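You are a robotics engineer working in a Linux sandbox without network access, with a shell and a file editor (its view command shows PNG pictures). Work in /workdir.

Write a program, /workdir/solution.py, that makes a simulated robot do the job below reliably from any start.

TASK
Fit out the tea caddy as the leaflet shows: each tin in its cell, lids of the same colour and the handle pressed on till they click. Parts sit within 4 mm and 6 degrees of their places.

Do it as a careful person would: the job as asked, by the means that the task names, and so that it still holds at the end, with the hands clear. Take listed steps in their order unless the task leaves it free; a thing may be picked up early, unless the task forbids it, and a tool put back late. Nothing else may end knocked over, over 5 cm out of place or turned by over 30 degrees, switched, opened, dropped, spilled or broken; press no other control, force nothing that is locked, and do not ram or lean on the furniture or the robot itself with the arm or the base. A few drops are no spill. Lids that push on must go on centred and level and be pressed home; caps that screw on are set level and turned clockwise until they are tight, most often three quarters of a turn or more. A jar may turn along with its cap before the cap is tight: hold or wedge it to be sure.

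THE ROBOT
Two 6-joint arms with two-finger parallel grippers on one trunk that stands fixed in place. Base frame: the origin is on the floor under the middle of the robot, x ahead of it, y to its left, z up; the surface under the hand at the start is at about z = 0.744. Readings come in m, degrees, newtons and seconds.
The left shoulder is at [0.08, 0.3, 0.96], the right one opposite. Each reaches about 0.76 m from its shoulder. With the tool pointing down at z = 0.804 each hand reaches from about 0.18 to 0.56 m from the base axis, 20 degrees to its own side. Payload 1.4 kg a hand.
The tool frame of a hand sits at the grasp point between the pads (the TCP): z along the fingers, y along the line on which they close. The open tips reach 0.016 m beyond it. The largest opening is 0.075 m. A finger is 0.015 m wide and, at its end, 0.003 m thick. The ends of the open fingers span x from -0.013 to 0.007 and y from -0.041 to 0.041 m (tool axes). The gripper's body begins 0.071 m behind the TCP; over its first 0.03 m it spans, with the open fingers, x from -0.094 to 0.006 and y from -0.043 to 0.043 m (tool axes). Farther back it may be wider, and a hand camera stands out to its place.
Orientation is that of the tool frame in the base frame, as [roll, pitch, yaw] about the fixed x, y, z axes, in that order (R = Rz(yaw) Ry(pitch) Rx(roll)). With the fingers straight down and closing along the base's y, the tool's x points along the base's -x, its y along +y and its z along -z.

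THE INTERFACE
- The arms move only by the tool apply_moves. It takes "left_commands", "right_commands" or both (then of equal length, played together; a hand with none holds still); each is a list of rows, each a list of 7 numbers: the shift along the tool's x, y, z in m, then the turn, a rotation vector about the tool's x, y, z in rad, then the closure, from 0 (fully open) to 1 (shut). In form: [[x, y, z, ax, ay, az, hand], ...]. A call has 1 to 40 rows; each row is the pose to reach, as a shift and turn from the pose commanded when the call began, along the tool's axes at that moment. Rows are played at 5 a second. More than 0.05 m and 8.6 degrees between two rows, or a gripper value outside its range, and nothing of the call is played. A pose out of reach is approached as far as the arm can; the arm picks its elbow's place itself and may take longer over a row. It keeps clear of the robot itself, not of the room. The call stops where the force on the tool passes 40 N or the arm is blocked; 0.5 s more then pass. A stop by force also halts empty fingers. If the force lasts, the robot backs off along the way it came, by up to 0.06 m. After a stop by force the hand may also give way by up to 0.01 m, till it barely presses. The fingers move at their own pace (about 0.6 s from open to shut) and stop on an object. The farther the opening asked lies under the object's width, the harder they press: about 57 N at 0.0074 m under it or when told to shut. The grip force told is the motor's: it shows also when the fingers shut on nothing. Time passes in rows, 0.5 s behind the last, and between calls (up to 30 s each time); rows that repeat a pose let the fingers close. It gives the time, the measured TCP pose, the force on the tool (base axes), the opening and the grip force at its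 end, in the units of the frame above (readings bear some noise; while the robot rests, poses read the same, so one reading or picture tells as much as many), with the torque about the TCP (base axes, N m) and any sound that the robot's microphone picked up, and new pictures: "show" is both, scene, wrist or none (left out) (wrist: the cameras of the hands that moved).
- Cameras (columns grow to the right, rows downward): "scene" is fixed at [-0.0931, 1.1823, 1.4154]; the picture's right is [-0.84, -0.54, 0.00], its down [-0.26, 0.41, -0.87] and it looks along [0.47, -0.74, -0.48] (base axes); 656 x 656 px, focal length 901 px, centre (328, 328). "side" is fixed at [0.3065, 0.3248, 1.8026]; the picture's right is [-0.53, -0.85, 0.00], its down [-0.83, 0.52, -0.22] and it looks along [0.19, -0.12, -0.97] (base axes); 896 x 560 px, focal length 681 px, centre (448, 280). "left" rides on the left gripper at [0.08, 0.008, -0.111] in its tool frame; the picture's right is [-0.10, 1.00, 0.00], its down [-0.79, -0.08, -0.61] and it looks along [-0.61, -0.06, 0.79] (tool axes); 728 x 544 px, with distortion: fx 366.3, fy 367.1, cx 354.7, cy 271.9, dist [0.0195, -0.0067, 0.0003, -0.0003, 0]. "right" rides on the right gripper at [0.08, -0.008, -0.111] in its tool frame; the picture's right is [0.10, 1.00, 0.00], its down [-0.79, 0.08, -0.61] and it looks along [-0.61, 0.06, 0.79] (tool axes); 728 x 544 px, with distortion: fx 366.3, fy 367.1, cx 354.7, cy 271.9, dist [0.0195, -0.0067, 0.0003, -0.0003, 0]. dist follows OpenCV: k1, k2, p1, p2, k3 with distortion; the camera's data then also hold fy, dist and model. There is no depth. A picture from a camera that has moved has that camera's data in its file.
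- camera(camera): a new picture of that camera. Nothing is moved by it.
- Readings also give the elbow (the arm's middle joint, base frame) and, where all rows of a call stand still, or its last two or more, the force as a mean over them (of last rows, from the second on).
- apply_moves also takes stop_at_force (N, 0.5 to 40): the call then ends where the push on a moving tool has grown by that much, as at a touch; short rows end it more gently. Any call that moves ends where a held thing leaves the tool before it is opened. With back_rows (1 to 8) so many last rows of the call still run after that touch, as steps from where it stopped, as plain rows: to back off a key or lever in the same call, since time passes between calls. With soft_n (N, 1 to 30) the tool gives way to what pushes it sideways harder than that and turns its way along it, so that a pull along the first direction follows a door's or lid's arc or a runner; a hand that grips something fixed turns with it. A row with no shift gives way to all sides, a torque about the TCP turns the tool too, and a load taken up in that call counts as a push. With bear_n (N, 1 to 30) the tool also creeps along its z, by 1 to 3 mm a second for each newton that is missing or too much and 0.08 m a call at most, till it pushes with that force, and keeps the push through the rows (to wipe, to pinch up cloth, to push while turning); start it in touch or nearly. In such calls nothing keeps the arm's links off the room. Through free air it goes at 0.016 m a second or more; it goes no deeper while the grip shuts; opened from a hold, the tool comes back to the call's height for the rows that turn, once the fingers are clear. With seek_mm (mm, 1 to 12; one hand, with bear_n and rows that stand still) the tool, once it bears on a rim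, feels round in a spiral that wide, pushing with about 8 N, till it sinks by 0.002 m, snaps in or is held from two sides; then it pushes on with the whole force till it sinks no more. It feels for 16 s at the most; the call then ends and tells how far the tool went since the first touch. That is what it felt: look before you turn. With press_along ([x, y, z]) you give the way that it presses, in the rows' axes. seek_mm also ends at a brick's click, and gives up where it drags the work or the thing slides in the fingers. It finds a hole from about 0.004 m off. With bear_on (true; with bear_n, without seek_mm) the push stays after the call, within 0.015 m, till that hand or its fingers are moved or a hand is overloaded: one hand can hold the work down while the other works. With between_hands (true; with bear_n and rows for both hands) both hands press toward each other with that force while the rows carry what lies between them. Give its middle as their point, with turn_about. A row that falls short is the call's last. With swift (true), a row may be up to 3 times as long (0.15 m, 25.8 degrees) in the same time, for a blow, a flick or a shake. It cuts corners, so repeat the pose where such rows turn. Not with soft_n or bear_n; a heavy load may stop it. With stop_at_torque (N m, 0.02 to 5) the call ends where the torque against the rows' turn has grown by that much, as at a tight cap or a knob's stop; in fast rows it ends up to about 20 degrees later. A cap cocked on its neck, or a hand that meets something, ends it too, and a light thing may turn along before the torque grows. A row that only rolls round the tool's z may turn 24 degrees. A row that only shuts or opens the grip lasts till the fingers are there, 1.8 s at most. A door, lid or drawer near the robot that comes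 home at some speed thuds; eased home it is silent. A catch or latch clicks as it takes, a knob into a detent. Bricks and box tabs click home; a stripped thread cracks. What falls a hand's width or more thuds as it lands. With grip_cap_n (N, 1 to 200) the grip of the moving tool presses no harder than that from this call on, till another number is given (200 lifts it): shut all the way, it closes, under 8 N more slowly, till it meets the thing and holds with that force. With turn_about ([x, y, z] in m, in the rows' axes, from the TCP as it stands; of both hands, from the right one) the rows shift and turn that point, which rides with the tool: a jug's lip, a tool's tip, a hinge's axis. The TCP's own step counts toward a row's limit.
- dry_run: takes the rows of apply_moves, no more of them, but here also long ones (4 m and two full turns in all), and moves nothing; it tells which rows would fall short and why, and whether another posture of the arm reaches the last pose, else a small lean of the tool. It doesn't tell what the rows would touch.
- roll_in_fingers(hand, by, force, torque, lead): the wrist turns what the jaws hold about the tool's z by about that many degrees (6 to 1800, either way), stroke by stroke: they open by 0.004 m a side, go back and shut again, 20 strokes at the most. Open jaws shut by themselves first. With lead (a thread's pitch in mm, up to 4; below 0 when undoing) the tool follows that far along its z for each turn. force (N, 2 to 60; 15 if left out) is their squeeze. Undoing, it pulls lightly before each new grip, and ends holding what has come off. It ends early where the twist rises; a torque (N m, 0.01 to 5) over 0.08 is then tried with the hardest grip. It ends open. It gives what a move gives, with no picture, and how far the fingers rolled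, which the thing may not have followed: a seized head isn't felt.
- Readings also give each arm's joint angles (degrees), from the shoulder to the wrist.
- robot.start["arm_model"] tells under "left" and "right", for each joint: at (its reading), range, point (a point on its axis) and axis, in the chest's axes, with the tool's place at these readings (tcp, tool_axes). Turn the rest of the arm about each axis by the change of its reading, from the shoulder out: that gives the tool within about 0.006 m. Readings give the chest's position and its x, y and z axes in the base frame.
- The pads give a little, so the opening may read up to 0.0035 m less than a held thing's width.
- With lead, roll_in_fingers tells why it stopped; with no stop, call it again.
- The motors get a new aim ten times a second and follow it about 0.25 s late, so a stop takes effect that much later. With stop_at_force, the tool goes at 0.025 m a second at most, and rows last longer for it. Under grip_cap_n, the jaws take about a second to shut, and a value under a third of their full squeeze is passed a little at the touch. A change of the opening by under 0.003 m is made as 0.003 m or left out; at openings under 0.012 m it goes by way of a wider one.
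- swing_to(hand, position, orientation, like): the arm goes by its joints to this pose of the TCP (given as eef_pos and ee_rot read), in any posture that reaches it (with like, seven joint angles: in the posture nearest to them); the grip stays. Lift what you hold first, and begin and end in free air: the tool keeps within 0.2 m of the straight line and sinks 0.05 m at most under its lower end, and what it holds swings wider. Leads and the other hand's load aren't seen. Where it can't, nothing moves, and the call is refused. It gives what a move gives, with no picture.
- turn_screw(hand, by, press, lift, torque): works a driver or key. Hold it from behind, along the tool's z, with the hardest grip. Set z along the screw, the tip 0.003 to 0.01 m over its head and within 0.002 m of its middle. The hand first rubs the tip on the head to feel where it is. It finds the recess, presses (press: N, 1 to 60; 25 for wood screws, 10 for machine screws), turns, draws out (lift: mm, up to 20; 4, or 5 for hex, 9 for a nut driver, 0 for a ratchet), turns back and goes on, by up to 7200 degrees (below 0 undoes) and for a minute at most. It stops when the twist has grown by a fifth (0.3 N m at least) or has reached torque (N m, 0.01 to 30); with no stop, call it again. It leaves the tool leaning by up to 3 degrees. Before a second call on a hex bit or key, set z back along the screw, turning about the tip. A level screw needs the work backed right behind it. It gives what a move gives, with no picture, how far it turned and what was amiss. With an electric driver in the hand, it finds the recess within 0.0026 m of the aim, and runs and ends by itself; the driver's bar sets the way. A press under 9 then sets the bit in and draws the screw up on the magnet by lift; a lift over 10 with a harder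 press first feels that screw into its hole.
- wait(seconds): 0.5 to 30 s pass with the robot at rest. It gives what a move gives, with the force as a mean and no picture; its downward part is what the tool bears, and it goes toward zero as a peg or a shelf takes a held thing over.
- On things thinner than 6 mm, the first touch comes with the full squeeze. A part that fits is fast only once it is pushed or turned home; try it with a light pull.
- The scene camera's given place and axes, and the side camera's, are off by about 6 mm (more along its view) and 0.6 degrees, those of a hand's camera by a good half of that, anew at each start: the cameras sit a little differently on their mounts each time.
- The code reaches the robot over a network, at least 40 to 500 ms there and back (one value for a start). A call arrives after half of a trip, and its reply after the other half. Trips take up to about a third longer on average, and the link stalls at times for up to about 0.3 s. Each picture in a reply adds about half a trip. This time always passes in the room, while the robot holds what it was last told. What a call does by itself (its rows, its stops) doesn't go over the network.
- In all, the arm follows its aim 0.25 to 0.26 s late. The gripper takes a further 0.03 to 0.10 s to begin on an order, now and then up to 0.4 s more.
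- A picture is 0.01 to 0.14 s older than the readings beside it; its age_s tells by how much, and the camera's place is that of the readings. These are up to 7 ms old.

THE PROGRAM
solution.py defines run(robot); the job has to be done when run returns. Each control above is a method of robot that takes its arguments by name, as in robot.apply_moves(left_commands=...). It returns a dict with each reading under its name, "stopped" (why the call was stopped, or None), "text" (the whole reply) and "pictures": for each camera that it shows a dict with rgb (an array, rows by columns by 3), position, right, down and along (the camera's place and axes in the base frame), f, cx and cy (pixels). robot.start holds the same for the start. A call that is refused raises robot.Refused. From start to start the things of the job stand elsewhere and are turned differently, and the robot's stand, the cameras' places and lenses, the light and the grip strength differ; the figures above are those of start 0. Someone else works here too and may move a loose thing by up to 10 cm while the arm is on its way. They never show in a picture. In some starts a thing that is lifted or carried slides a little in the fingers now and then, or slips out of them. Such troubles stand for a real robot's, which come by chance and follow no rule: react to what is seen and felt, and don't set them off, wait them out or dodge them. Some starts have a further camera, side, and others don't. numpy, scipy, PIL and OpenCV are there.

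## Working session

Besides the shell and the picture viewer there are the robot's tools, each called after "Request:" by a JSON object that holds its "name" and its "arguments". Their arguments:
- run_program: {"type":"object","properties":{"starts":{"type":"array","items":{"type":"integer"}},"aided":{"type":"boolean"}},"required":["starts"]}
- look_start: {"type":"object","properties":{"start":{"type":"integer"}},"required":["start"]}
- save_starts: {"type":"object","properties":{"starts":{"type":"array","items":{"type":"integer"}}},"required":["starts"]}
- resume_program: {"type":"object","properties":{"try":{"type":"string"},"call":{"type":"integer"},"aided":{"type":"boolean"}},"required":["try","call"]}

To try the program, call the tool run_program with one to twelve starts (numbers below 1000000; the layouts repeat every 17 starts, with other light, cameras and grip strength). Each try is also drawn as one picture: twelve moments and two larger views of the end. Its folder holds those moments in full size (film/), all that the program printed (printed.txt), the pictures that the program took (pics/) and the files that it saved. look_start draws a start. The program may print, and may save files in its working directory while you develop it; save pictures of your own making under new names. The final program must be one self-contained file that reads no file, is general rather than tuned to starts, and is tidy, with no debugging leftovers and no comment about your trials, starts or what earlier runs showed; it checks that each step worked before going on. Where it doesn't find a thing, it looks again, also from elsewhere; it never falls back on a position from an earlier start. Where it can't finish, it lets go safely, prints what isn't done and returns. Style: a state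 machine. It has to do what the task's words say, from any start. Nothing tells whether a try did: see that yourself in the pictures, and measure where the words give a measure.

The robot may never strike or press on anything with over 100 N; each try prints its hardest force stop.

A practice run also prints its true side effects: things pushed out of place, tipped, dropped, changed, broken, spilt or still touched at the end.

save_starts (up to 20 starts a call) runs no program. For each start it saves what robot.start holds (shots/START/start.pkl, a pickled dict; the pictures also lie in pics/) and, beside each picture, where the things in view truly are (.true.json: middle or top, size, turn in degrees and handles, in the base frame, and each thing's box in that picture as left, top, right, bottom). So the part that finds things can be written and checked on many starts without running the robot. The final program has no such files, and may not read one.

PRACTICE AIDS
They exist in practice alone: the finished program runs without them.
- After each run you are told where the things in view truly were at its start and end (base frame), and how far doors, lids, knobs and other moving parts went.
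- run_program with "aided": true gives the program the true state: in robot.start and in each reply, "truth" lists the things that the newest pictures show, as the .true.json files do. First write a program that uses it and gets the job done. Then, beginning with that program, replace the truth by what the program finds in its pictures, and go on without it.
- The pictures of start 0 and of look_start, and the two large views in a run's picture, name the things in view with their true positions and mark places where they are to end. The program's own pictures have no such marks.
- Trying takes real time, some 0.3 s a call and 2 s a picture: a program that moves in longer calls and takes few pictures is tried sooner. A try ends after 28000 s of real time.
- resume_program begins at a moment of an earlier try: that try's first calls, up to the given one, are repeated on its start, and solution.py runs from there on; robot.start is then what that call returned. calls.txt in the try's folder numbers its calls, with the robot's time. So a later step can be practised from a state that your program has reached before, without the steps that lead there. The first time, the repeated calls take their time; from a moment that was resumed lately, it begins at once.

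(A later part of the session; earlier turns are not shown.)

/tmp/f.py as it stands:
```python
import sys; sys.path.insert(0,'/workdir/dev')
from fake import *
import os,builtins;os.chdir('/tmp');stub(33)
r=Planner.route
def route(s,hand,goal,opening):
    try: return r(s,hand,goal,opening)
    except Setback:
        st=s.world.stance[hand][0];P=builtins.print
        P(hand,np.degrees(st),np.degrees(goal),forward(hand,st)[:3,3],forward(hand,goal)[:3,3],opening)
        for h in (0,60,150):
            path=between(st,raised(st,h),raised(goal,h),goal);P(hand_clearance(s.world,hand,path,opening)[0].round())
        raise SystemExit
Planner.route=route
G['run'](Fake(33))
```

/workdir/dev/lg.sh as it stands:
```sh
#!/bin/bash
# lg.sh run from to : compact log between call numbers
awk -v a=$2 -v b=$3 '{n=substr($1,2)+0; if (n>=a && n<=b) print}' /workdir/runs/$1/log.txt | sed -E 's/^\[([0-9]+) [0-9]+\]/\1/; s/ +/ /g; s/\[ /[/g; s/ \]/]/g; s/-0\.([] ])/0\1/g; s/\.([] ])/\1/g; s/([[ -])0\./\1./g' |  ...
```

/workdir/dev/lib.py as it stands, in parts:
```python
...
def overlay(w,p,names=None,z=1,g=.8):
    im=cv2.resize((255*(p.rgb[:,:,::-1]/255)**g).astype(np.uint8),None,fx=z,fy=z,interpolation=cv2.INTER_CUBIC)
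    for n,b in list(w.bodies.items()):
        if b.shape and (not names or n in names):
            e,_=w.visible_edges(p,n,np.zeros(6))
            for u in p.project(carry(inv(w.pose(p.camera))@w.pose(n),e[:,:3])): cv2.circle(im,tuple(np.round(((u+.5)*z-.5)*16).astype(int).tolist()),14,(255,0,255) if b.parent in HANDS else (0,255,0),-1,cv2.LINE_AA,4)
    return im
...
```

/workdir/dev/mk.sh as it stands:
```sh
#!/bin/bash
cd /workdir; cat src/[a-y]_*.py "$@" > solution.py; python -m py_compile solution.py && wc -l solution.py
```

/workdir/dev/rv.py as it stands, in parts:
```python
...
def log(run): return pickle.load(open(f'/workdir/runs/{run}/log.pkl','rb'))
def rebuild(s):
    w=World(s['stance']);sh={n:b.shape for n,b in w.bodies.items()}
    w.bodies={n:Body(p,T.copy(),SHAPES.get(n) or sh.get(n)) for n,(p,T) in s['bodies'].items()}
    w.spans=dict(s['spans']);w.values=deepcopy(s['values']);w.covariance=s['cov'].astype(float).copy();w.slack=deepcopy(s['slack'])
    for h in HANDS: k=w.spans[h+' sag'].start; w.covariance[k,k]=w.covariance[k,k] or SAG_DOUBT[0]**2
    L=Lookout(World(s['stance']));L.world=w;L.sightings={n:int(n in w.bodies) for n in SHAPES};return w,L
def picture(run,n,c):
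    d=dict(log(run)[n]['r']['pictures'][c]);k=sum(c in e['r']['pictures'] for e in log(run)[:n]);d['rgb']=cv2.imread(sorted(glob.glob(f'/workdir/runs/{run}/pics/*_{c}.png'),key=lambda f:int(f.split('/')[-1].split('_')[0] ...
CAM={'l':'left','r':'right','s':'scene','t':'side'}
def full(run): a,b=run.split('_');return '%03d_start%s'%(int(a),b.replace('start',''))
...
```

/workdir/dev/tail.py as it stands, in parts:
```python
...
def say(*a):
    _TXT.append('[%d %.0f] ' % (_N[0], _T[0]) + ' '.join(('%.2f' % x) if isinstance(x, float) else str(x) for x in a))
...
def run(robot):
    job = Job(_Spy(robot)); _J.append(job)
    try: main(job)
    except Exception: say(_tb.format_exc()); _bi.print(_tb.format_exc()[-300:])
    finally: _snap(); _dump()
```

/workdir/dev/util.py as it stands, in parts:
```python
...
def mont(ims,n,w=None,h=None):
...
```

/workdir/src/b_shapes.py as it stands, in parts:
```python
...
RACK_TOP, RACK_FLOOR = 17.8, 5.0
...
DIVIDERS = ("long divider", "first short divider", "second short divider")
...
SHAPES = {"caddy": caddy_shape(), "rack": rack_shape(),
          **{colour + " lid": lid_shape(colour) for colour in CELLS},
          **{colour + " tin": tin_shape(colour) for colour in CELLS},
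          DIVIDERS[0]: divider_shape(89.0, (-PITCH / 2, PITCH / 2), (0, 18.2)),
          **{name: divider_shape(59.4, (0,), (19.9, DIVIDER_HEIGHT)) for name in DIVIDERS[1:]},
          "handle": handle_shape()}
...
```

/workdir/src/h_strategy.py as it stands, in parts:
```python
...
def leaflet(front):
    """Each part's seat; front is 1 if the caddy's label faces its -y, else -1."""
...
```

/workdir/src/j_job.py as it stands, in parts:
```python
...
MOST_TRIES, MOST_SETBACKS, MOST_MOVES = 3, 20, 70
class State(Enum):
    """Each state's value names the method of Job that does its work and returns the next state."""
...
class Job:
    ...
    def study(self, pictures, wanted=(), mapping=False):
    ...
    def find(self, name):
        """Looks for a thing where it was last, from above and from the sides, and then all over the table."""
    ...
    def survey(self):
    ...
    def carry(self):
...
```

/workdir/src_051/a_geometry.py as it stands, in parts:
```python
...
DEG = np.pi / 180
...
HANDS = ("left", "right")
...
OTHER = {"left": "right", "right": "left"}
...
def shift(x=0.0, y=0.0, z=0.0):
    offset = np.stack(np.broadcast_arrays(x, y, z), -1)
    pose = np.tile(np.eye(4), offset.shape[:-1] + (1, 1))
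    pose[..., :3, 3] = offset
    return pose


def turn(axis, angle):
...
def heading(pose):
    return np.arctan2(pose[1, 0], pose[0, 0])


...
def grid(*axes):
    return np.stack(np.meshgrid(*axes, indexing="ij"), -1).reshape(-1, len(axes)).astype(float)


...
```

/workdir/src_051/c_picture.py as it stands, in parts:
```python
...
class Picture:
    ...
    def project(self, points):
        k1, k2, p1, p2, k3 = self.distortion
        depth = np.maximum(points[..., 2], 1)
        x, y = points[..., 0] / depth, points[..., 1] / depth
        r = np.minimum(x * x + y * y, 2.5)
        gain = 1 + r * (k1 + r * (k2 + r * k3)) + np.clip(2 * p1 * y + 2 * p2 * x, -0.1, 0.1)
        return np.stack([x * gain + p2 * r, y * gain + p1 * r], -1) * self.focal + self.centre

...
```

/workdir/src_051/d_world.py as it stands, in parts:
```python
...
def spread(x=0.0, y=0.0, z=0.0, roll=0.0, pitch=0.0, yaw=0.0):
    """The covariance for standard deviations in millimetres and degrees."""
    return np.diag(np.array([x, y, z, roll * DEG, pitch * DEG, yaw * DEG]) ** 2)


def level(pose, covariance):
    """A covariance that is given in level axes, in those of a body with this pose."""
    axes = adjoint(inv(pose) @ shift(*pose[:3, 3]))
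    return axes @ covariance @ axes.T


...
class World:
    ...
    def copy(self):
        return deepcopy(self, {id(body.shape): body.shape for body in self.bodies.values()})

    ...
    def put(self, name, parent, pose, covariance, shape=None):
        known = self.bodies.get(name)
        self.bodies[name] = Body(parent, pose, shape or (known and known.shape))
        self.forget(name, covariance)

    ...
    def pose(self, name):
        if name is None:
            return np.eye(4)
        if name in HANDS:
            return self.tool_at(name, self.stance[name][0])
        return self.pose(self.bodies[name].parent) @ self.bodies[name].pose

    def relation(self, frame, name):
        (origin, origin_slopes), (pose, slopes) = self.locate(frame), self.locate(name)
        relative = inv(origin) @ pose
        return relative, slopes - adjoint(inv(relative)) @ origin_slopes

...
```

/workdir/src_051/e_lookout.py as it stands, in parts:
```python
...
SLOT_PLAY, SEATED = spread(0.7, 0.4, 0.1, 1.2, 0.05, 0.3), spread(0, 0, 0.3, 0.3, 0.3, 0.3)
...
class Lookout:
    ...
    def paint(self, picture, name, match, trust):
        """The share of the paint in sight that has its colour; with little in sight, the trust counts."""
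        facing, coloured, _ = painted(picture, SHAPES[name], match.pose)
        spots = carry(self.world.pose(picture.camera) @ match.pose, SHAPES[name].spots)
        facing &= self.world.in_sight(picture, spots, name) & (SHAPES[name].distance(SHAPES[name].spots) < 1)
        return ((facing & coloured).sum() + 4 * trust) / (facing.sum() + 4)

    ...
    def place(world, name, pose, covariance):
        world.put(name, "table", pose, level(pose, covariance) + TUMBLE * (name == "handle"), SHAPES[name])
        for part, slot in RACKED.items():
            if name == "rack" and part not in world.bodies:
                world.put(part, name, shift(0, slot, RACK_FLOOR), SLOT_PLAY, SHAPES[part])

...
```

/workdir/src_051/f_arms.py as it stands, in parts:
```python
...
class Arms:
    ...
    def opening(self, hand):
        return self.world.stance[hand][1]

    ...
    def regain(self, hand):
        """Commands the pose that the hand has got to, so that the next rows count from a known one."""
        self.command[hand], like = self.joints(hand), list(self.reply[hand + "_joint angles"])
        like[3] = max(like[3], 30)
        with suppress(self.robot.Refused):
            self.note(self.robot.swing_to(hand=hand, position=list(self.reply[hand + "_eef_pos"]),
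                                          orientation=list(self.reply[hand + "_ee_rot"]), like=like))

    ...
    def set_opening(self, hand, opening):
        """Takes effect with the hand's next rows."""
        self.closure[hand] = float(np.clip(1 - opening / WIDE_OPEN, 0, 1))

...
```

```bash
cd /workdir; export OMP_NUM_THREADS=1; rm -rf src_tmp; cp -r src src_tmp; (cd dev; SRC=src_tmp nohup nice python plan.py $(seq 400 459) > /tmp/plan400.txt 2>&1 &) ; sed -n 12,30p src/b_shapes.py; cat > dev/fresh.py <<'E'

def main(job):
    """resume with no log: survey anew; FITTED are in the caddy, LOST are searched for"""
    w = job.world; rack = SHAPES['rack']
    if DIVIDERS[0] in FITTED: rack.paint = {'dark': np.vstack([rack.paint['dark'], grid((-100, -50, 0, 50, 100), (-60, -20, 20), [RACK_TOP])])}; rack.spots = rack.paint['dark']
    for n in FITTED + LOST: w.put(n, None, np.eye(4), spread(), SHAPES[n])
    for h in HANDS: job.arms.set_opening(h, job.arms.opening(h)); job.arms.regain(h)
    job.survey()
    for n in ('caddy', 'rack'):
        if not job.lookout.sightings[n]: job.find(n)
    job.front = np.sign(job.lookout.label_votes); job.strategy.seats = leaflet(job.front)
    for n in FITTED: s = job.strategy.seats[n]; w.put(n, s.parent, s.pose, level(s.pose, spread(s.play, s.play) + SEATED)); job.todo.remove(n); job.lookout.sightings[n] = 1
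    for n in LOST: w.put(n, 'table', shift(*NEAR), spread())
    say('rack', w.pose('rack')[:2, 3], heading(w.pose('rack')) / DEG, 'caddy', w.pose('caddy')[:2, 3], job.lookout.label_votes)
    job.strategy.arranged = True; job.survey = lambda: State.CHOOSE; job.moves = MOST_MOVES - LEFT
    job.run()
E
echo "FITTED=[*DIVIDERS,*TINS,*LIDS];LOST=['handle'];NEAR=(450,-250);LEFT=10" > /tmp/f.py; dev/mk.sh dev/tail.py /tmp/f.py dev/fresh.py
```

```text
    """

    def __init__(self, solids, lines=(), rings=(), brows=(), flanks=(), paint=None):
        self.solids = [np.array(solid, float) for solid in solids]
        self.lines, self.rings, self.brows, self.flanks, self.paint = lines, rings, brows, flanks, paint or {}
        corners = np.vstack(self.solids)
        self.low, self.high = corners.min(0), corners.max(0)
        self.middle = (self.low + self.high) / 2
        self.radius = norm(corners - self.middle, axis=1).max()

    @staticmethod
    def sample(lines):
        samples = [np.zeros((0, 6))]
        for start, end in np.array(lines, float).reshape(-1, 2, 3):
            count = max(1, int(norm(end - start) / EDGE_SPACING))
            share = (np.arange(count)[:, None] + 0.5) / count
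            samples.append(np.c_[start + share * (end - start), np.tile(unit(end - start), (count, 1))])
        return np.vstack(samples)

2584 solution.py
```

Request:
{"name": "resume_program", "arguments": {"try": "051_start1030", "call": 555}}

```text
start 1030: the program crashed; ended at 1563 s after 50 calls; force stops 0; side effects: none; picture: runs/056_start1030/film.png
truly, at the start (base frame, m): tea caddy middle [0.589, 0.099, 0.769], turned -105.0 degrees; long divider middle [0.57, -0.166, 0.771], turned -101.0 degrees; short divider middle [0.491, -0.15, 0.771], turned -101.0 degrees; short divider middle [0.531, -0.158, 0.771], turned -101.0 degrees; green tea tin middle [0.493, 0.503, 0.782], turned 131.0 degrees; red tea tin middle [0.753, 0.211, 0.782], turned 7.0 degrees; yellow tea tin middle [0.544, 0.361, 0.782], turned 153.0 degrees; blue tea tin middle [0.716, 0.053, 0.782], turned 108.0 degrees; orange tea tin middle [0.681, 0.45, 0.782], turned 3.0 degrees; purple tea tin middle [0.472, 0.183, 0.782], turned 46.0 degrees; green tin lid middle [0.439, -0.003, 0.754], turned 5.0 degrees; red tin lid middle [0.368, 0.181, 0.754], turned 164.0 degrees; yellow tin lid middle [0.44, -0.312, 0.754], turned -146.0 degrees; blue tin lid middle [0.793, -0.158, 0.754], turned -36.0 degrees; orange tin lid middle [0.337, -0.13, 0.754], turned -81.0 degrees; purple tin lid middle [0.454, 0.364, 0.754], turned -61.0 degrees
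truly, at the end (base frame, m): tea caddy middle [0.457, 0.074, 0.769], turned -93.0 degrees; long divider middle [0.457, 0.074, 0.772], turned -93.0 degrees; short divider middle [0.455, 0.045, 0.772], turned 177.0 degrees; short divider middle [0.459, 0.103, 0.772], turned 177.0 degrees; green tea tin middle [0.487, 0.133, 0.788], turned 96.0 degrees; red tea tin middle [0.485, 0.074, 0.788], turned -76.0 degrees; yellow tea tin middle [0.481, 0.014, 0.788], turned 98.0 degrees; blue tea tin middle [0.429, 0.132, 0.788], turned 142.0 degrees; orange tea tin middle [0.426, 0.076, 0.788], turned 20.0 degrees; purple tea tin middle [0.423, 0.018, 0.788], turned 112.0 degrees; green tin lid middle [0.487, 0.133, 0.822], turned 123.0 degrees; red tin lid middle [0.485, 0.074, 0.822], turned 151.0 degrees; yellow tin lid middle [0.481, 0.014, 0.822], turned -90.0 degrees; blue tin lid middle [0.429, 0.132, 0.822], turned -7.0 degrees; orange tin lid middle [0.426, 0.076, 0.822], turned -55.0 degrees; purple tin lid middle [0.423, 0.018, 0.822], turned -130.0 degrees
')[:2, 3], job.lookout.label_votes)
                                                                               ~~~~~~^^^^^^^^^
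  File "solution.py", line 672, in pose
    return self.pose(self.bodies[name].parent) @ self.bodies[name].pose
                     ~~~~~~~~~~~^^^^^^
KeyError: 'caddy'

Traceback (most recent call last):
  File "solution.py", line 2567, in run
    finally: _snap(); _dump()
             ~~~~~^^
  File "solution.py", line 2525, in _snap
    _LOG[-1].update(cmd=dict(j.arms.command), poses={n: w.pose(n) for n in [*w.bodies, *HANDS]}, parents={n: b.parent for n, b in w.bodies.items()}, bias=deepcopy(j.arms.bias), fric=deepcopy(j.arms.extra_friction))
                                                        ~~~~~~^^^
  File "solution.py", line 672, in pose
    return self.pose(self.bodies[name].parent) @ self.bodies[name].pose
           ~~~~~~~~~^^^^^^^^^^^^^^^^^^^^^^^^^^
  File "solution.py", line 672, in pose
    return self.pose(self.bodies[name].parent) @ self.bodies[name].pose
                     ~~~~~~~~~~~^^^^^^
KeyError: 'caddy'
```

```bash
cd /workdir; cat > dev/fresh.py <<'E'

def main(job):
    """resume with no log: survey anew; FITTED are in the caddy, LOST are searched for"""
    w = job.world; rack = SHAPES['rack']
    for n in LOST: w.put(n, None, np.eye(4), spread(), SHAPES[n])
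    job.lookout.place(w, 'caddy', shift(*CADDY[:2]) @ turn('z', CADDY[2] * DEG), spread(5, 5, yaw=2)); job.front = 1
    for n in FITTED: s = job.strategy.seats[n]; w.put(n, s.parent, s.pose, level(s.pose, spread(s.play, s.play) + SEATED), SHAPES[n]); job.todo.remove(n); job.lookout.sightings[n] = 1
    if RACK: job.lookout.place(w, 'rack', shift(*RACK[:2]) @ turn('z', RACK[2] * DEG), spread(8, 8, yaw=3))
    else: rack.paint = {'dark': np.vstack([rack.paint['dark'], grid((-100, -50, 0, 50, 100), (-60, -20, 20), [RACK_TOP])])}; rack.spots = rack.paint['dark']
    for h in HANDS: job.arms.set_opening(h, job.arms.opening(h)); job.arms.regain(h)
    job.survey()
    for n in ('caddy', 'rack'):
        if not job.lookout.sightings[n]: job.find(n)
    for n in LOST: w.put(n, 'table', shift(*NEAR), spread())
    say('rack', w.pose('rack')[:2, 3], heading(w.pose('rack')) / DEG, 'caddy', w.pose('caddy')[:2, 3], job.lookout.label_votes)
    job.strategy.arranged = True; job.survey = lambda: State.CHOOSE; job.moves = MOST_MOVES - LEFT
    job.run()
E
echo "FITTED=[*DIVIDERS,*TINS,*LIDS];LOST=['handle'];NEAR=(450,-250);LEFT=10;CADDY=(457,74,-93);RACK=(570,-166,-101)" > /tmp/f.py; dev/mk.sh dev/tail.py /tmp/f.py dev/fresh.py
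```

```text
2585 solution.py
```

Request:
{"name": "resume_program", "arguments": {"try": "051_start1030", "call": 555}}

```text
start 1030: the program ran to its end; ended at 2834 s after 603 calls; force stops 0; side effects: none; picture: runs/057_start1030/film.png
truly, at the start (base frame, m): tea caddy middle [0.589, 0.099, 0.769], turned -105.0 degrees; long divider middle [0.57, -0.166, 0.771], turned -101.0 degrees; short divider middle [0.491, -0.15, 0.771], turned -101.0 degrees; short divider middle [0.531, -0.158, 0.771], turned -101.0 degrees; green tea tin middle [0.493, 0.503, 0.782], turned 131.0 degrees; red tea tin middle [0.753, 0.211, 0.782], turned 7.0 degrees; yellow tea tin middle [0.544, 0.361, 0.782], turned 153.0 degrees; blue tea tin middle [0.716, 0.053, 0.782], turned 108.0 degrees; orange tea tin middle [0.681, 0.45, 0.782], turned 3.0 degrees; purple tea tin middle [0.472, 0.183, 0.782], turned 46.0 degrees; green tin lid middle [0.439, -0.003, 0.754], turned 5.0 degrees; red tin lid middle [0.368, 0.181, 0.754], turned 164.0 degrees; yellow tin lid middle [0.44, -0.312, 0.754], turned -146.0 degrees; blue tin lid middle [0.793, -0.158, 0.754], turned -36.0 degrees; orange tin lid middle [0.337, -0.13, 0.754], turned -81.0 degrees; purple tin lid middle [0.454, 0.364, 0.754], turned -61.0 degrees
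truly, at the end (base frame, m): tea caddy middle [0.457, 0.073, 0.769], turned -93.0 degrees; long divider middle [0.456, 0.073, 0.772], turned -93.0 degrees; short divider middle [0.455, 0.044, 0.772], turned 177.0 degrees; short divider middle [0.458, 0.103, 0.772], turned 177.0 degrees; green tea tin middle [0.487, 0.132, 0.788], turned 96.0 degrees; red tea tin middle [0.484, 0.074, 0.788], turned -76.0 degrees; yellow tea tin middle [0.481, 0.014, 0.788], turned 98.0 degrees; blue tea tin middle [0.428, 0.132, 0.788], turned 142.0 degrees; orange tea tin middle [0.426, 0.076, 0.788], turned 20.0 degrees; purple tea tin middle [0.422, 0.018, 0.788], turned 112.0 degrees; green tin lid middle [0.487, 0.132, 0.822], turned 123.0 degrees; red tin lid middle [0.484, 0.074, 0.822], turned 151.0 degrees; yellow tin lid middle [0.481, 0.014, 0.822], turned -90.0 degrees; blue tin lid middle [0.428, 0.132, 0.822], turned -7.0 degrees; orange tin lid middle [0.426, 0.076, 0.822], turned -55.0 degrees; purple tin lid middle [0.422, 0.018, 0.822], turned -130.0 degrees
The caddy is fitted out. | moves 69 setbacks 4
```

```bash
cd /workdir; d=$(ls -d runs/*_start1030 | tail -1); echo $d; grep -v "  go\|  settle\|  dip\|  push" $d/log.txt | cut -c1-130 | head -70; cut -c1-200 /tmp/plan400.txt | grep "FAIL\|TOW\|incompl"; wc -l /tmp/plan400.txt
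```

```text
runs/057_start1030
[2 1377] SURVEY
[2 1377]   look slr ca ra grL reL yeL blL orL puL grT blT 10 
[4 1383]   look lr ca ra reL yeL blL orL puL yeT blT puT 10 
[6 1388]   look lr ca ra grL yeL blL orL blT 7 
[8 1392]   look lr ca ra grL reL yeL blL orL blT orT puT 10 
[10 1398]   look lr ca ra grL blL orL blT orT 7 
[10 1398] rack [ 557.8 -170.9] -102.14 caddy [458.3  71.5] 3.00
[10 1398] SEARCH
[13 1406]   look rls ca ra grL reL yeL blL orL puL grT blT puT 11 
[15 1420]   look rls ca ra grL reL yeL blL orL puL grT blT 10 
[17 1436]   look rls ca ra grL reL yeL blL orL puL grT blT 10 
[19 1450]   look rls ca ra grL reL yeL blL orL puL grT blT puT ha 12 
[19 1450] == MOVE handle right -> table cost 14.0 tilt 110 from [ 490. -224.] to [ 433. -200.]
[19 1450] REACH
[22 1462]   look r ra ha 2 
[22 1462] GRIP
[26 1472]   fingers 0.00 3.40 57.20
[26 1472] LIFT
[27 1474] CARRY
[30 1488]   look lr ca ra ha 8 [ 1.6 38.3  1.   1.5 36.6  0.9] lean [ 0.  -0.2]
[30 1488] ENTER
[39 1512] RELEASE
[41 1515]   fingers 30 30.40 0.00
[43 1519] CHECK
[44 1520]   look rl ca ra ha 8 [ 0.1 -0.4  0.2  0.1 -0.3 -0.7] lean [0.3 0.3]
[44 1520] == MOVE handle right -> table cost 3.4 tilt 40 from [ 433. -201.] to [ 290. -190.]
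[44 1520] REACH
[48 1532]   look r ca ra ha 5 
[48 1532] GRIP
[52 1541]   fingers 0.00 3.20 57.00
[52 1541] LIFT
[53 1544] CARRY
[56 1557]   look lr ca ra ha 9 [-1.5  3.2 38.7 -1.5  5.9 35.8] lean [ 0.8 -0.7]
[56 1557] ENTER
[63 1576] RELEASE
[65 1579]   fingers 30 30.30 0.00
[67 1584] CHECK
[68 1585]   look rl ca ra ha 8 [-0.   0.3  0.1 -0.   1.2  0.4] lean [-0.1  0.1]
[68 1585] == MOVE handle left -> caddy cost 0.6 tilt 25 from [ 291. -190.] to [458.  72.]
[68 1585] REACH
[72 1595]   look l ra ha 2 
[72 1595] GRIP
[76 1605]   fingers 0.00 18.30 56.80
[76 1605] LIFT
[77 1607] CARRY
[80 1619]   look rl ca ra ha 11 [-3.4 -3.5 28.4 -3.4 -2.9 25.8] lean [0.7 0.6]
[80 1619] ENTER
[85 1631]   look rl ca ra ha 11 [ 1.   1.2 25.7  1.   1.2 25.4] lean [ 0.1 -0.6]
[89 1640]   look rl ca ra ha 11 [ 0.3  0.4 24.4  0.3  0.8 24. ] lean [ 0.1 -0.4]
[92 1647]   look rl ca ra ha 11 [ 0.9  0.8 25.1  0.9  1.2 25.5] lean [-0.1 -0.6]
[96 1657]   look rl ca ra ha 11 [ 0.9  0.4 24.   0.9  1.  24.2] lean [-0.1 -0.4]
[98 1661]   look rl ca ra ha 11 [ 0.5 -0.7 21.1  0.5  0.1 20.9] lean [ 0.1 -0. ]
[100 1666]   look rl ca ra ha 11 [ 0.7 -0.6 20.8  0.7  0.2 20.9] lean [-0. -0.]
[104 1674]   look rl ca ra ha 11 [ 0.8  0.4 24.   0.7  1.6 25.1] lean [-0.3 -0.3]
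[108 1684]   look rl ca ra ha 11 [ 0.5  1.1 23.7  0.5  1.1 23.7] lean [-0.  -0.5]
[110 1688]   look rl ca ra ha 11 [ 0.4  0.  20.9  0.4 -0.  21. ] lean [-0.  -0.2]
[112 1693]   look rl ca ra ha 11 [ 0.6  0.2 20.6  0.6  0.1 20.9] lean [-0.1 -0.2]
[116 1701]   look rl ca ra ha 11 [ 0.3  1.2 23.5  0.3  1.5 24. ] lean [-0.2 -0.3]
[118 1706]   look rl ca ra ha 11 [ 0.6  2.  25.1  0.6  2.3 26. ] lean [-0.3 -0.6]
[123 1718]   look rl ca ra ha 11 [ 0.5  1.8 24.8  0.5  2.1 25.5] lean [-0.2 -0.5]
[126 1725]   look rl ca ra ha 11 [ 0.3  1.6 24.2  0.3  2.  24.6] lean [-0.1 -0.4]
[128 1729]   look rl ca ra ha 11 [-0.1  0.4 20.9 -0.1  0.8 20.8] lean [ 0. -0.]
[130 1734]   look rl ca ra ha 11 [-0.2  1.  19.8 -0.2  2.1 19.7] lean [ 0. -0.]
[134 1743]   look rl ca ra ha 11 [ 0.7 -0.5 24.7  0.7 -0.  25.3] lean [-0.2 -0.5]
[137 1750]   look rl ca ra ha 11 [ 0.7  0.1 24.2  0.7  0.7 24.8] lean [-0.2 -0.5]
[139 1754]   look rl ca ra ha 11 [ 0.3 -1.  20.7  0.3 -0.4 20.9] lean [-0.1 -0.1]
[141 1759]   look rl ca ra ha 11 [ 0.4 -0.8 20.5  0.4 -0.4 20.9] lean [-0.1 -0.1]
[146 1770]   look rl ca ra ha 11 [ 1.6  1.5 25.   1.6  1.6 25.6] lean [-0.2 -0.4]
[148 1774]   look rl ca ra ha 11 [ 1.8  2.2 24.6  1.8  2.2 25.5] lean [-0.3 -0.6]
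[150 1778]   look rl ca ra ha 11 [ 1.2  0.7 20.5  1.2  0.7 20.8] lean [-0.1 -0.1]
402 incomplete truth
406 33s [bT r10 d210] [caddy r20 d224]..... [TOW gT r65 x-30 (4.2)].... bL:r14(7)......
409 47s [bT l2 d127] [gL l6 d226] [rL l24 d164] [yL l1 d244] [caddy r50 d221].... [handle r20 d472] [TOW yT l55 x-30 (3.2)]. FAIL-gT. pT:r68(6) [pL l39 d164] [caddy r20 d28] [handle l45 d380] [TOW oT 
419 31s [caddy r0 d40]........ [TOW oT r55 x-30 (3.9)].... pL:l49(8) FAIL-bL FAIL-oL.
426 38s [bT r2 d225] [gL r1 d182] [rL l24 d135] [caddy r30 d224].... [handle r20 d580] [TOW yT l65 x-30 (4.9)]. FAIL-gT.. [TOW oT l65 x-60 (5.0)]........
443 38s [bT r2 d225] [gL r1 d182] [rL l24 d135] [caddy r30 d224].... [handle r20 d580] [TOW yT l65 x-30 (4.9)]. FAIL-gT.. [TOW oT l65 x-60 (5.0)]........
60 /tmp/plan400.txt
```

```bash
cd /workdir; d=runs/057_start1030; grep "MOVE\|PRINT\|LOWER\|PRESS" $d/log.txt | cut -c1-130; n=$(grep -m1 LOWER $d/log.txt | sed 's/^\[\([0-9]*\).*/\1/'); dev/lg.sh 057_start1030 $((n-12)) $((n+8)) 150; head -30 dev/zv.py
```

```text
[19 1450] == MOVE handle right -> table cost 14.0 tilt 110 from [ 490. -224.] to [ 433. -200.]
[44 1520] == MOVE handle right -> table cost 3.4 tilt 40 from [ 433. -201.] to [ 290. -190.]
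[68 1585] == MOVE handle left -> caddy cost 0.6 tilt 25 from [ 291. -190.] to [458.  72.]
[225 1945] PRINT ENTER: the handle doesn't go in
[375 2276] PRINT ENTER: the handle doesn't go in
[516 2582] PRINT ENTER: the handle doesn't go in
[527 2614] == MOVE handle right -> table cost 6.4 tilt 60 from [ 282. -194.] to [ 380. -190.]
[550 2680] == MOVE handle right -> caddy cost 0.7 tilt 30 from [ 379. -191.] to [459.  72.]
[557 2717] PRINT REACH: the handle isn't where it was
[560 2725] == MOVE handle left -> caddy cost 1.4 tilt 45 from [ 380. -190.] to [458.  72.]
[592 2805] LOWER
[594 2809] PRESS
[603 2833] PRINT The caddy is fitted out.
580 settle 4 .35 [-1.3 .3 -4.6 0 .2 0]
581 look rl ca ra ha 11 [.9 .6 24.8 .9 .7 25.1] lean [-.1 -.4]
586 settle 5 .35 [-1.6 .4 -4.5 0 .3 -.1]
587 look rl ca ra ha 11 [.9 1.3 24.5 .9 1.5 25.1] lean [-.2 -.5]
589 settle 2 .35 [-1.9 -.2 -4.5 0 .3 -.2]
590 look rl ca ra ha 11 [.4 1.5 24.5 .4 2 25] lean [-.1 -.5]
591 dip [-.3 -.5 16 -.3 .1 15.6] lean [.1 .4]
592 look rl ca ra ha 11 [.1 .1 15.9 .1 .8 15.7] lean [.1 .3]
592 LOWER
593 go [-.7 -.2 .2 0 .1 -.2] [0 .3 3.6 0 1 3.8] lean [-.1 -.1]
594 look rl ca ra ha 11 [-.1 .1 4 -.1 .9 3.8] lean [.1 -.1]
594 PRESS
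595 push [0 0 -6] felt [.5, -1.0, 8.0] [-2 -1.5 2 -2 -.5 .3] lean [.5 .2]
596 REPLY None ['heard: snap']
596 push [0 0 -13] felt [3.0, -1.0, 15.9] [-3.2 -2.4 -.5 -3.2 -1.2 -3] lean [.7 .3]
596 RELEASE
597 push [0 0 0] felt [-1.2, .5, 1.5] [-.9 0 1 -.9 .8 .2] lean [.2 -.2]
598 fingers 36 36.30 .00
599 go [-1.9 .5 -.4 0 .3 0] [0 0 0 0 0 0] lean [0 0]
599 CHECK
600 look lr ca ra ha 11 [0 .1 1 0 0 1.1] lean [0 .1]
600 FINISH
"""zv.py run:call:cam[:name[:flag]] ... zoomed overlay about a thing (default: the held one); flag n = no overlay, 0 = before study"""
import sys; sys.path.insert(0,'/workdir/dev')
from rv import *
ims=[];N=len(sys.argv)-1;W,Hh=(640,430) if N<5 else (480,330)
for a in sys.argv[1:]:
    run,n,c,nm,o=(a.split(':')+['',''])[:5];run=full(run);n=next(e['n'] for e in log(run)[int(n):] if 'world' in e);w,L=rebuild(log(run)[n]['world'])
    name=next(k for k in SHAPES if k in w.bodies and (''.join(x[:2] for x in k.split())==nm if nm else w.bodies[k].parent in HANDS))
    hand=w.bodies[name].parent;p=picture(run,n,{'h':hand,'o':OTHER.get(hand),**CAM}[c]);m=w.match(p,name)
    print(a,n,'%.2f/%.2f/%.0f'%(m.score,m.share,m.surprise),end='; ')
    if not o: L.study(p)
    s=SHAPES[name];u=p.project(carry(w.relation(p.camera,name)[0],box(*zip(s.low,s.high)))).clip(0,p.size);mid=(u.max(0)+u.min(0))/2;half=max(np.ptp(u[:,0])*.62,np.ptp(u[:,1])*.62*W/Hh,70)
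    z=3;im=overlay(w,p,['x'] if o=='n' else None,z)
    im=cv2.resize(cv2.getRectSubPix(im,(int(2*half*z),int(2*half*z*Hh/W)),tuple(mid*z)),(W,Hh),interpolation=cv2.INTER_AREA)
    if p.hand: im=im[::-1,::-1].copy()
    cv2.putText(im,a,(5,20),0,.5,(0,0,255),1);ims.append(im)
cv2.imwrite('/workdir/v/a.png',mont(ims,min(N,2 if N<5 else 3),W,Hh))
```

```bash
cd /workdir; export OMP_NUM_THREADS=1; python dev/zv.py 57_1030:100:l 57_1030:100:r 57_1030:100:l::n 57_1030:100:r::n
```

```text
57_1030:100:l 100 0.73/0.47/7; 57_1030:100:r 100 0.66/0.89/1; 57_1030:100:l::n 100 0.73/0.53/8; 57_1030:100:r::n 100 0.66/0.90/1; 
```

View /workdir/v/a.png

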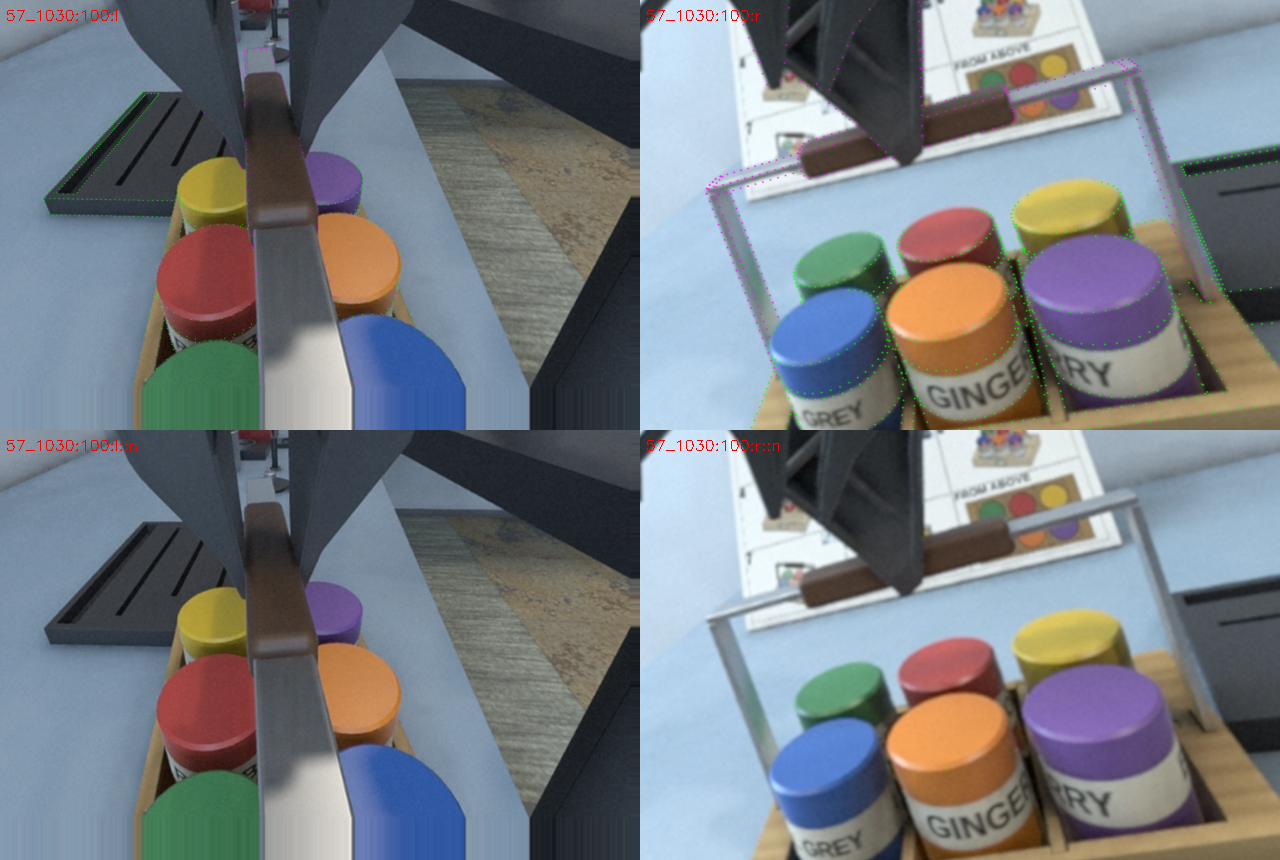

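```bash
cd /workdir/dev; export OMP_NUM_THREADS=1; cat > fv.py <<'E'
"""fv.py run:call:cam ... : both feet of the handle, zoomed, with overlay"""
import sys; sys.path.insert(0,'/workdir/dev')
from rv import *
ims=[]
for a in sys.argv[1:]:
    run,n,c=a.split(':');run=full(run);n=next(e['n'] for e in log(run)[int(n):] if 'world' in e);w,L=rebuild(log(run)[n]['world'])
    hand=w.bodies['handle'].parent;p=picture(run,n,{'h':hand,'o':OTHER.get(hand),**CAM}[c]);L.study(p);z=6;im=overlay(w,p,None,z)
    for q in ((-99,0,0),(99,0,0),(99,0,95),(-99,0,95)):
        u=p.project(carry(w.relation(p.camera,'handle')[0],[q]))[0]
        t=cv2.getRectSubPix(im,(380,380),tuple(u*z))[::-1,::-1].copy();cv2.putText(t,a,(5,20),0,.5,(0,0,255),1);ims.append(t)
cv2.imwrite('/workdir/v/a.png',mont(ims,4,380,380))
E
python fv.py 57_1030:100:o 57_1030:300:o; sed -n 186,280p ../src/d_world.py
```

```text
                seen &= (norm(nearest - centres, axis=2) > radii).all(1)
        for name, body in self.bodies.items():
            if body.shape and name != ignoring and seen.any():
                pose = self.pose(name)
                middle = carry(pose, [body.shape.middle])[0] - eye
                near = seen & (middle @ middle - (sight @ middle) ** 2 < (body.shape.radius + 2) ** 2)
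                if near.any():
                    local = carry(inv(pose), np.vstack([eye, points[near]]))
                    seen[near] = ~body.shape.hides(local[1:], local[0], 1.0 if "gripper" in name else 0.3)
        return seen

    def visible_edges(self, picture, name, motion):
        """The edges in sight if the body had moved so, and their share of those that face the camera."""
        shape, pose = self.bodies[name].shape, self.pose(name) @ to_pose(motion)
        eye = (inv(pose) @ self.pose(picture.camera))[:3, 3]
        edges = shape.edges(eye)
        edges = edges[~shape.hides(edges[:, :3], eye, -0.3)]
        seen = self.in_sight(picture, carry(pose, edges[:, :3]), name)
        return edges[seen], seen.sum() / max(len(seen), 1)

    def match(self, picture, name, slack=0):
        """Fits a body to a picture within what is known of its pose, widened by the slack."""
        pose = self.relation(picture.camera, name)[0]
        covariance = self.doubt(picture.camera, name) + MODEL_ERROR + slack
        edges, share = self.visible_edges(picture, name, np.zeros(6))
        if len(edges) < 12:
            return Match(share=share)
        matches = [self.refine(picture, name, pose, covariance, motion)
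                   for motion in likely_motions(picture, pose, covariance, edges)]
        return max(matches, key=lambda match: match.score - 0.002 * match.surprise)

    def refine(self, picture, name, pose, covariance, motion):
        edges, share = self.visible_edges(picture, name, motion)
        if len(edges) < 12:
            return Match(share=share)
        prior, nudges = inv(covariance), np.vstack([np.zeros(6), np.diag([1e-2] * 3 + [1e-4] * 3)])
        for reach in (5, 3, 2, 1.5):
            pixels, normals, scale = picture.trace(pose @ to_pose(motion), edges)
            distance, contrast = picture.nearest_edges(pixels, normals, reach)
            length = np.minimum(scale * EDGE_SPACING / 5, 1)
            moved = picture.project(carry(pose @ to_pose(motion) @ to_pose(nudges), edges[:, :3]))
            slopes = ((moved[1:] - moved[0]) * normals).sum(-1).T / np.diag(nudges[1:])
            misfit = distance
            for _ in range(4):
                weights = length * np.clip((contrast - 5) / 25, 0, 1) / (1 + (2 * misfit / reach) ** 2) ** 2 / 0.6 ** 2
                information = slopes.T @ (slopes * weights[:, None])
                step = solve(information + prior, slopes.T @ (weights * distance) - prior @ motion)
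                misfit = distance - slopes @ step
            motion = to_vector(to_pose(motion) @ to_pose(step))
        support = picture.support((pixels + distance[:, None] * normals)[None], normals[None], 0)[0]
        agreement = np.minimum(2.5 * support, 1) / (1 + misfit ** 4)
        score = (agreement * length).sum() / (length.sum() + 2)
        return Match(score, share, length.sum(), motion @ prior @ motion, pose @ to_pose(motion), information,
                     slopes.T @ (weights * misfit))

    def absorb(self, picture, name, match, blur=0):
        """Takes in a match, but not what it tells of motions within the blur."""
        total = np.zeros(len(self.covariance))
        for _ in range(3):
            pose, slopes = self.relation(picture.camera, name)
            motion = to_vector(inv(pose) @ match.pose)
            shared = self.covariance @ slopes.T
            gain = shared @ inv(np.eye(6) + match.information @ (slopes @ shared + MODEL_ERROR + blur))
            change = gain @ (match.information @ (motion + slopes @ total) + match.pull) - total
            total += change
            for key, value in self.values.items():
                value += change[self.spans[key]]
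            for key, body in self.bodies.items():
                body.pose = body.pose @ to_pose(change[self.spans[key]])
            if norm(motion[:3]) < 2:
                break
        self.covariance -= gain @ match.information @ shared.T
        self.covariance = (self.covariance + self.covariance.T) / 2


def likely_motions(picture, pose, covariance, edges):
    """A coarse-to-fine search for the motions that bring a body's edges onto the picture's."""
    edges = edges[::1 + len(edges) // 130]
    root, prior = np.linalg.cholesky(covariance), inv(covariance)
    pixels = picture.project(carry(pose @ to_pose(np.vstack([np.zeros(6), root.T])), edges[:, :3]))
    blur = np.sqrt(np.median(((pixels[1:] - pixels[0]) ** 2).sum((0, 2))))
    best, width = np.zeros((1, 6)), 1.3
    if blur < 1.5:
        return best
    top = int(np.clip(np.log2(blur / 1.5), 0, 3))
    for level in (top, *range(top, -1, -1)):
        motions = np.vstack([best, np.resize(best, (300, 6)) + width * RANDOM.normal(size=(300, 6)) @ root.T])
        pixels, normals, _ = picture.trace(pose @ to_pose(motions), edges)
        scores = picture.support(pixels, normals, level).mean(1) - 0.002 * (motions @ prior * motions).sum(1)
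        kept = []
        while len(kept) < 8 and np.isfinite(scores.max()):
            kept.append(scores.argmax())
            scores[np.abs(pixels[:, ::8] - pixels[kept[-1], ::8]).mean((1, 2)) < 0.7 * 2 ** level] = -np.inf
        best, width = motions[kept], min(0.6, 1.5 * 2 ** level / blur)
    return np.vstack([best[:2], np.zeros(6)])
```

View /workdir/v/a.png

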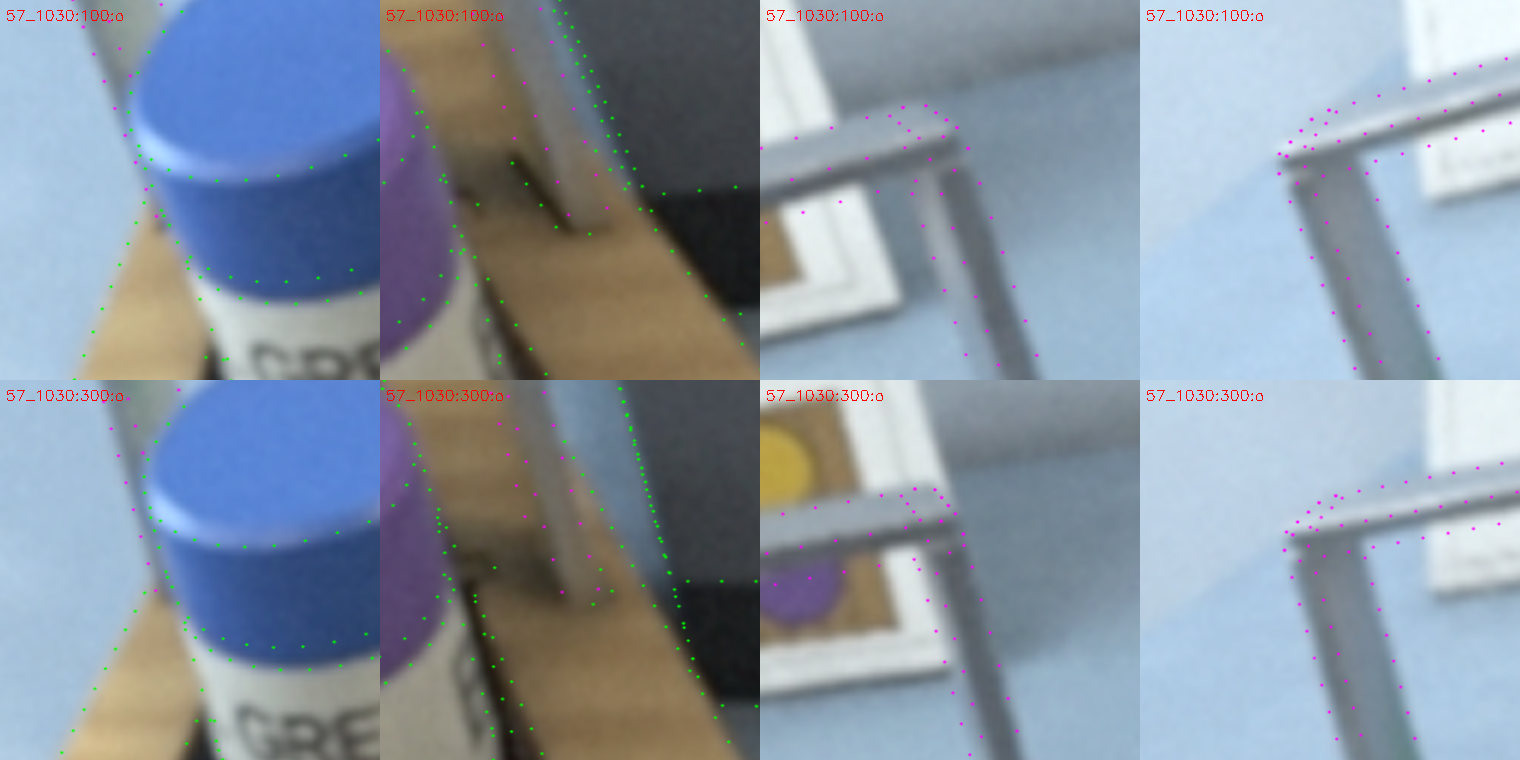

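```bash
cd /workdir; grep -A1 "  dip" runs/057_start1030/log.txt | grep look | sed 's/ [0-9]*\]   look.* 1[0-9] \[/ /; s/  */ /g' | tr '\n' ';'; echo; echo; for d in runs/03[5-8]_* runs/04[3-8]_* runs/050*; do [ -f $d/log.txt ] && awk -v d=${d##*start} '/== MOVE/{h=($5=="handle" && $8=="caddy"); if(h){t=$6" t"$12}} h&&/  dip/{k++} h&&/LOWER/{printf "%s %s:%d; ", d, t, k; k=0}' $d/log.txt; done
```

```text
[98 0.5 -0.7 21.1 0.5 0.1 20.9] lean [ 0.1 -0. ];[110 0.4 0. 20.9 0.4 -0. 21. ] lean [-0. -0.2];[128 -0.1 0.4 20.9 -0.1 0.8 20.8] lean [ 0. -0.];[139 0.3 -1. 20.7 0.3 -0.4 20.9] lean [-0.1 -0.1];[150 1.2 0.7 20.5 1.2 0.7 20.8] lean [-0.1 -0.1];[161 -0.6 -0.7 20.5 -0.6 -0.1 20.8] lean [-0.1 0.1];[172 0.9 -0.6 20.3 0.9 -0.9 20.8] lean [-0.1 0. ];[192 -1. 0.6 20.6 -1. 1.2 20.9] lean [-0.1 0.1];[208 0.5 1.2 20.2 0.5 1.1 20.8] lean [-0.2 0.2];[222 -0.4 -0.8 20.5 -0.4 -1. 20.8] lean [-0.1 -0. ];[234 0.3 0.2 20.1 0.3 -0.3 20.7] lean [-0.2 -0.1];[241 0.3 0.1 20.3 0.3 -0. 20.6] lean [-0.1 0.2];[255 0.3 0.7 20.1 0.3 0.9 20.6] lean [-0.1 -0.2];[266 0.3 -0.9 21.1 0.3 -0.8 21.1] lean [0. 0.];[286 0.8 0.4 20.9 0.8 0.3 20.5] lean [ 0.1 -0.1];[300 -0.7 -0.5 20.6 -0.7 -0.1 20.4] lean [ 0. -0.];[312 0.8 -0.5 20.7 0.8 -0.9 20.5] lean [ 0.1 -0.1];[334 -0.8 0.6 20.2 -0.8 1.2 20.4] lean [-0.1 -0.2];[356 0.4 1.4 20.4 0.4 1.5 20.4] lean [ 0. -0.];[372 -0.4 -1.4 21. -0.4 -1.4 21.2] lean [-0. -0.];[388 -0.6 1.2 19.3 -0.6 1.1 18.6] lean [ 0.2 -0.2];[403 -0.7 1.5 19.5 -0.7 0.3 18.6] lean [ 0.3 -0.2];[411 -0.7 1.5 20. -0.7 0.1 18.6] lean [0.4 0.1];[434 -0.1 -0.6 21.5 -0.1 -0.2 22.4] lean [-0.3 0.1];[449 1.1 0.8 21.8 1.1 0.8 21.9] lean [-0. -0.1];[462 -1. -0.4 21.4 -1. -0.2 20.3] lean [0.3 0. ];[478 1.2 -0.2 21.8 1.2 -1.3 20.1] lean [ 0.5 -0.3];[494 -0.7 1.6 19.4 -0.7 0.7 18.6] lean [ 0.2 -0.1];[507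 -0.6 1.4 19.5 -0.6 1.8 18.7] lean [0.2 0. ];[515 -0.7 -1.2 21.5 -0.7 -1.6 20. ] lean [ 0.4 -0.3];[592 0.1 0.1 15.9 0.1 0.8 15.7] lean [0.1 0.3];

134 left t10:1; 135 right t40:1; 136 left t50:1; 138 left t45:1; 139 left t50:1; 140 left t50:1; 141 right t20:1; 142 right t15:1; 143 right t40:1; 144 right t35:1; 145 right t45:1; 146 right t30:7; 1002 right t40:1; 148 left t50:1; 149 right t30:1; 151 left t10:1; 153 left t50:3; 154 right t30:1; 155 left t50:1; 156 right t35:6; 157 left t50:1; 158 right t15:1; 152 right t45:1; 159 right t10:1; 160 right t45:1; 161 right t30:1; 162 right t45:1; 163 right t30:1; 164 right t50:1; 166 right t20:2; 167 right t40:1; 168 left t45:1; 169 right t15:1; 202 right t20:1; 49 right t20:1; 100 right t3:1; 165 right t50:1; 170 left t15:21; 172 left t50:1; 173 left t50:1; 174 left t50:1; 175 right t6:1; 176 right t10:1; 177 right t45:1; 236 right t3:1; 253 right t3:1; 304 right t3:1; 1013 right t35:1; 1018 left t10:1; 1019 right t40:1; 
```

```bash
cd /workdir; grep -n "^FLOOR\|RIM *=\|RIM,.*=" src/b_shapes.py; for s in 170 146 156; do d=$(ls -d runs/*_start$s | tail -1); echo; echo $d; n=$(grep -n "== MOVE handle.*caddy" $d/log.txt | head -1 | cut -d: -f1); tail -n +$n $d/log.txt | grep -A1 "  dip\|LOWER" | grep "look\|LOWER" | sed 's/ [0-9]*\]   look.* [0-9]* \[\(.*\)\] lean.*/: \1/; s/  */ /g' | tr '\n' ';'; done
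```

```text
89:RIM, FLOOR, PITCH = 44.0, 6.0, 59.2

runs/048_start170
[514: 0. -0.7 20.2 0. -0. 20.8;[522: -0. 0.3 21. -0. -0.3 20.8;[529: 0.2 0.4 20.7 0.2 0.5 20.7;[536: -0. -1. 20.4 -0. -0.7 20.8;[561: 0.5 0.1 20.5 0.5 -0. 20.7;[580: -1. -0.3 21.3 -1. -0. 20.8;[595: 0.7 -0.7 21. 0.7 -0.9 20.7;[610: -0.7 0.6 20.8 -0.7 1.6 20.4;[618: 0.1 1.6 21.6 0.1 2.5 20.7;[625: -0.2 -1.9 21.2 -0.2 -1.3 20.7;[652: 0.7 -0.5 19.4 0.7 -0.1 20.5;[664: 0.4 -0.9 18.9 0.4 -0.1 20.5;[682: -0. 0.7 20.8 -0. 0.8 20.5;[701: 0. -1. 20.2 0. -1. 20.4;[719: 0.8 0.3 20.2 0.8 -0.1 20.5;[728: -0.7 -0.1 20.6 -0.7 0.3 20.9;[737: 0.9 -0.3 20.3 0.9 -0.8 20.4;[753: -0.7 0.6 20.5 -0.7 0.8 20.3;[765: 0.6 1.6 21.4 0.6 1.3 20.8;[770: -0.2 -1.4 20.6 -0.2 -1.7 20.4;[795: -0.2 -1.3 14.8 -0.2 0.2 14.6;[795 2098] LOWER;
runs/035_start146
[681: -0.5 1. 20.8 -0.5 1.2 19.3;[708: -2.8 3.3 22.6 -2.9 2.9 20.8;[727: -0.7 1.7 21. -0.7 1.3 19.8;[739: 0. 0.3 20.5 0. -0.2 19.9;[760: -0.2 1.3 21. -0.2 0.9 19.6;[787: -2.7 0.8 21.9 -2.7 0.5 20.9;[807: -0.7 0.6 21.1 -0.7 0.9 19.9;[809 2143] LOWER;
runs/038_start156
[590: 0.5 -0.3 21.5 0.5 -0.5 22.1;[600: 0.3 -0.6 20.6 0.3 0.2 21.5;[616: -0.2 0.6 21.4 -0.2 0.7 20.5;[626: 1.1 0. 21.2 1.1 -0.2 22.1;[637: 1.6 0.6 21.8 1.6 0.5 22.6;[645: -0.4 -0.5 20.7 -0.4 0.2 21.8;[647 1548] LOWER;
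```

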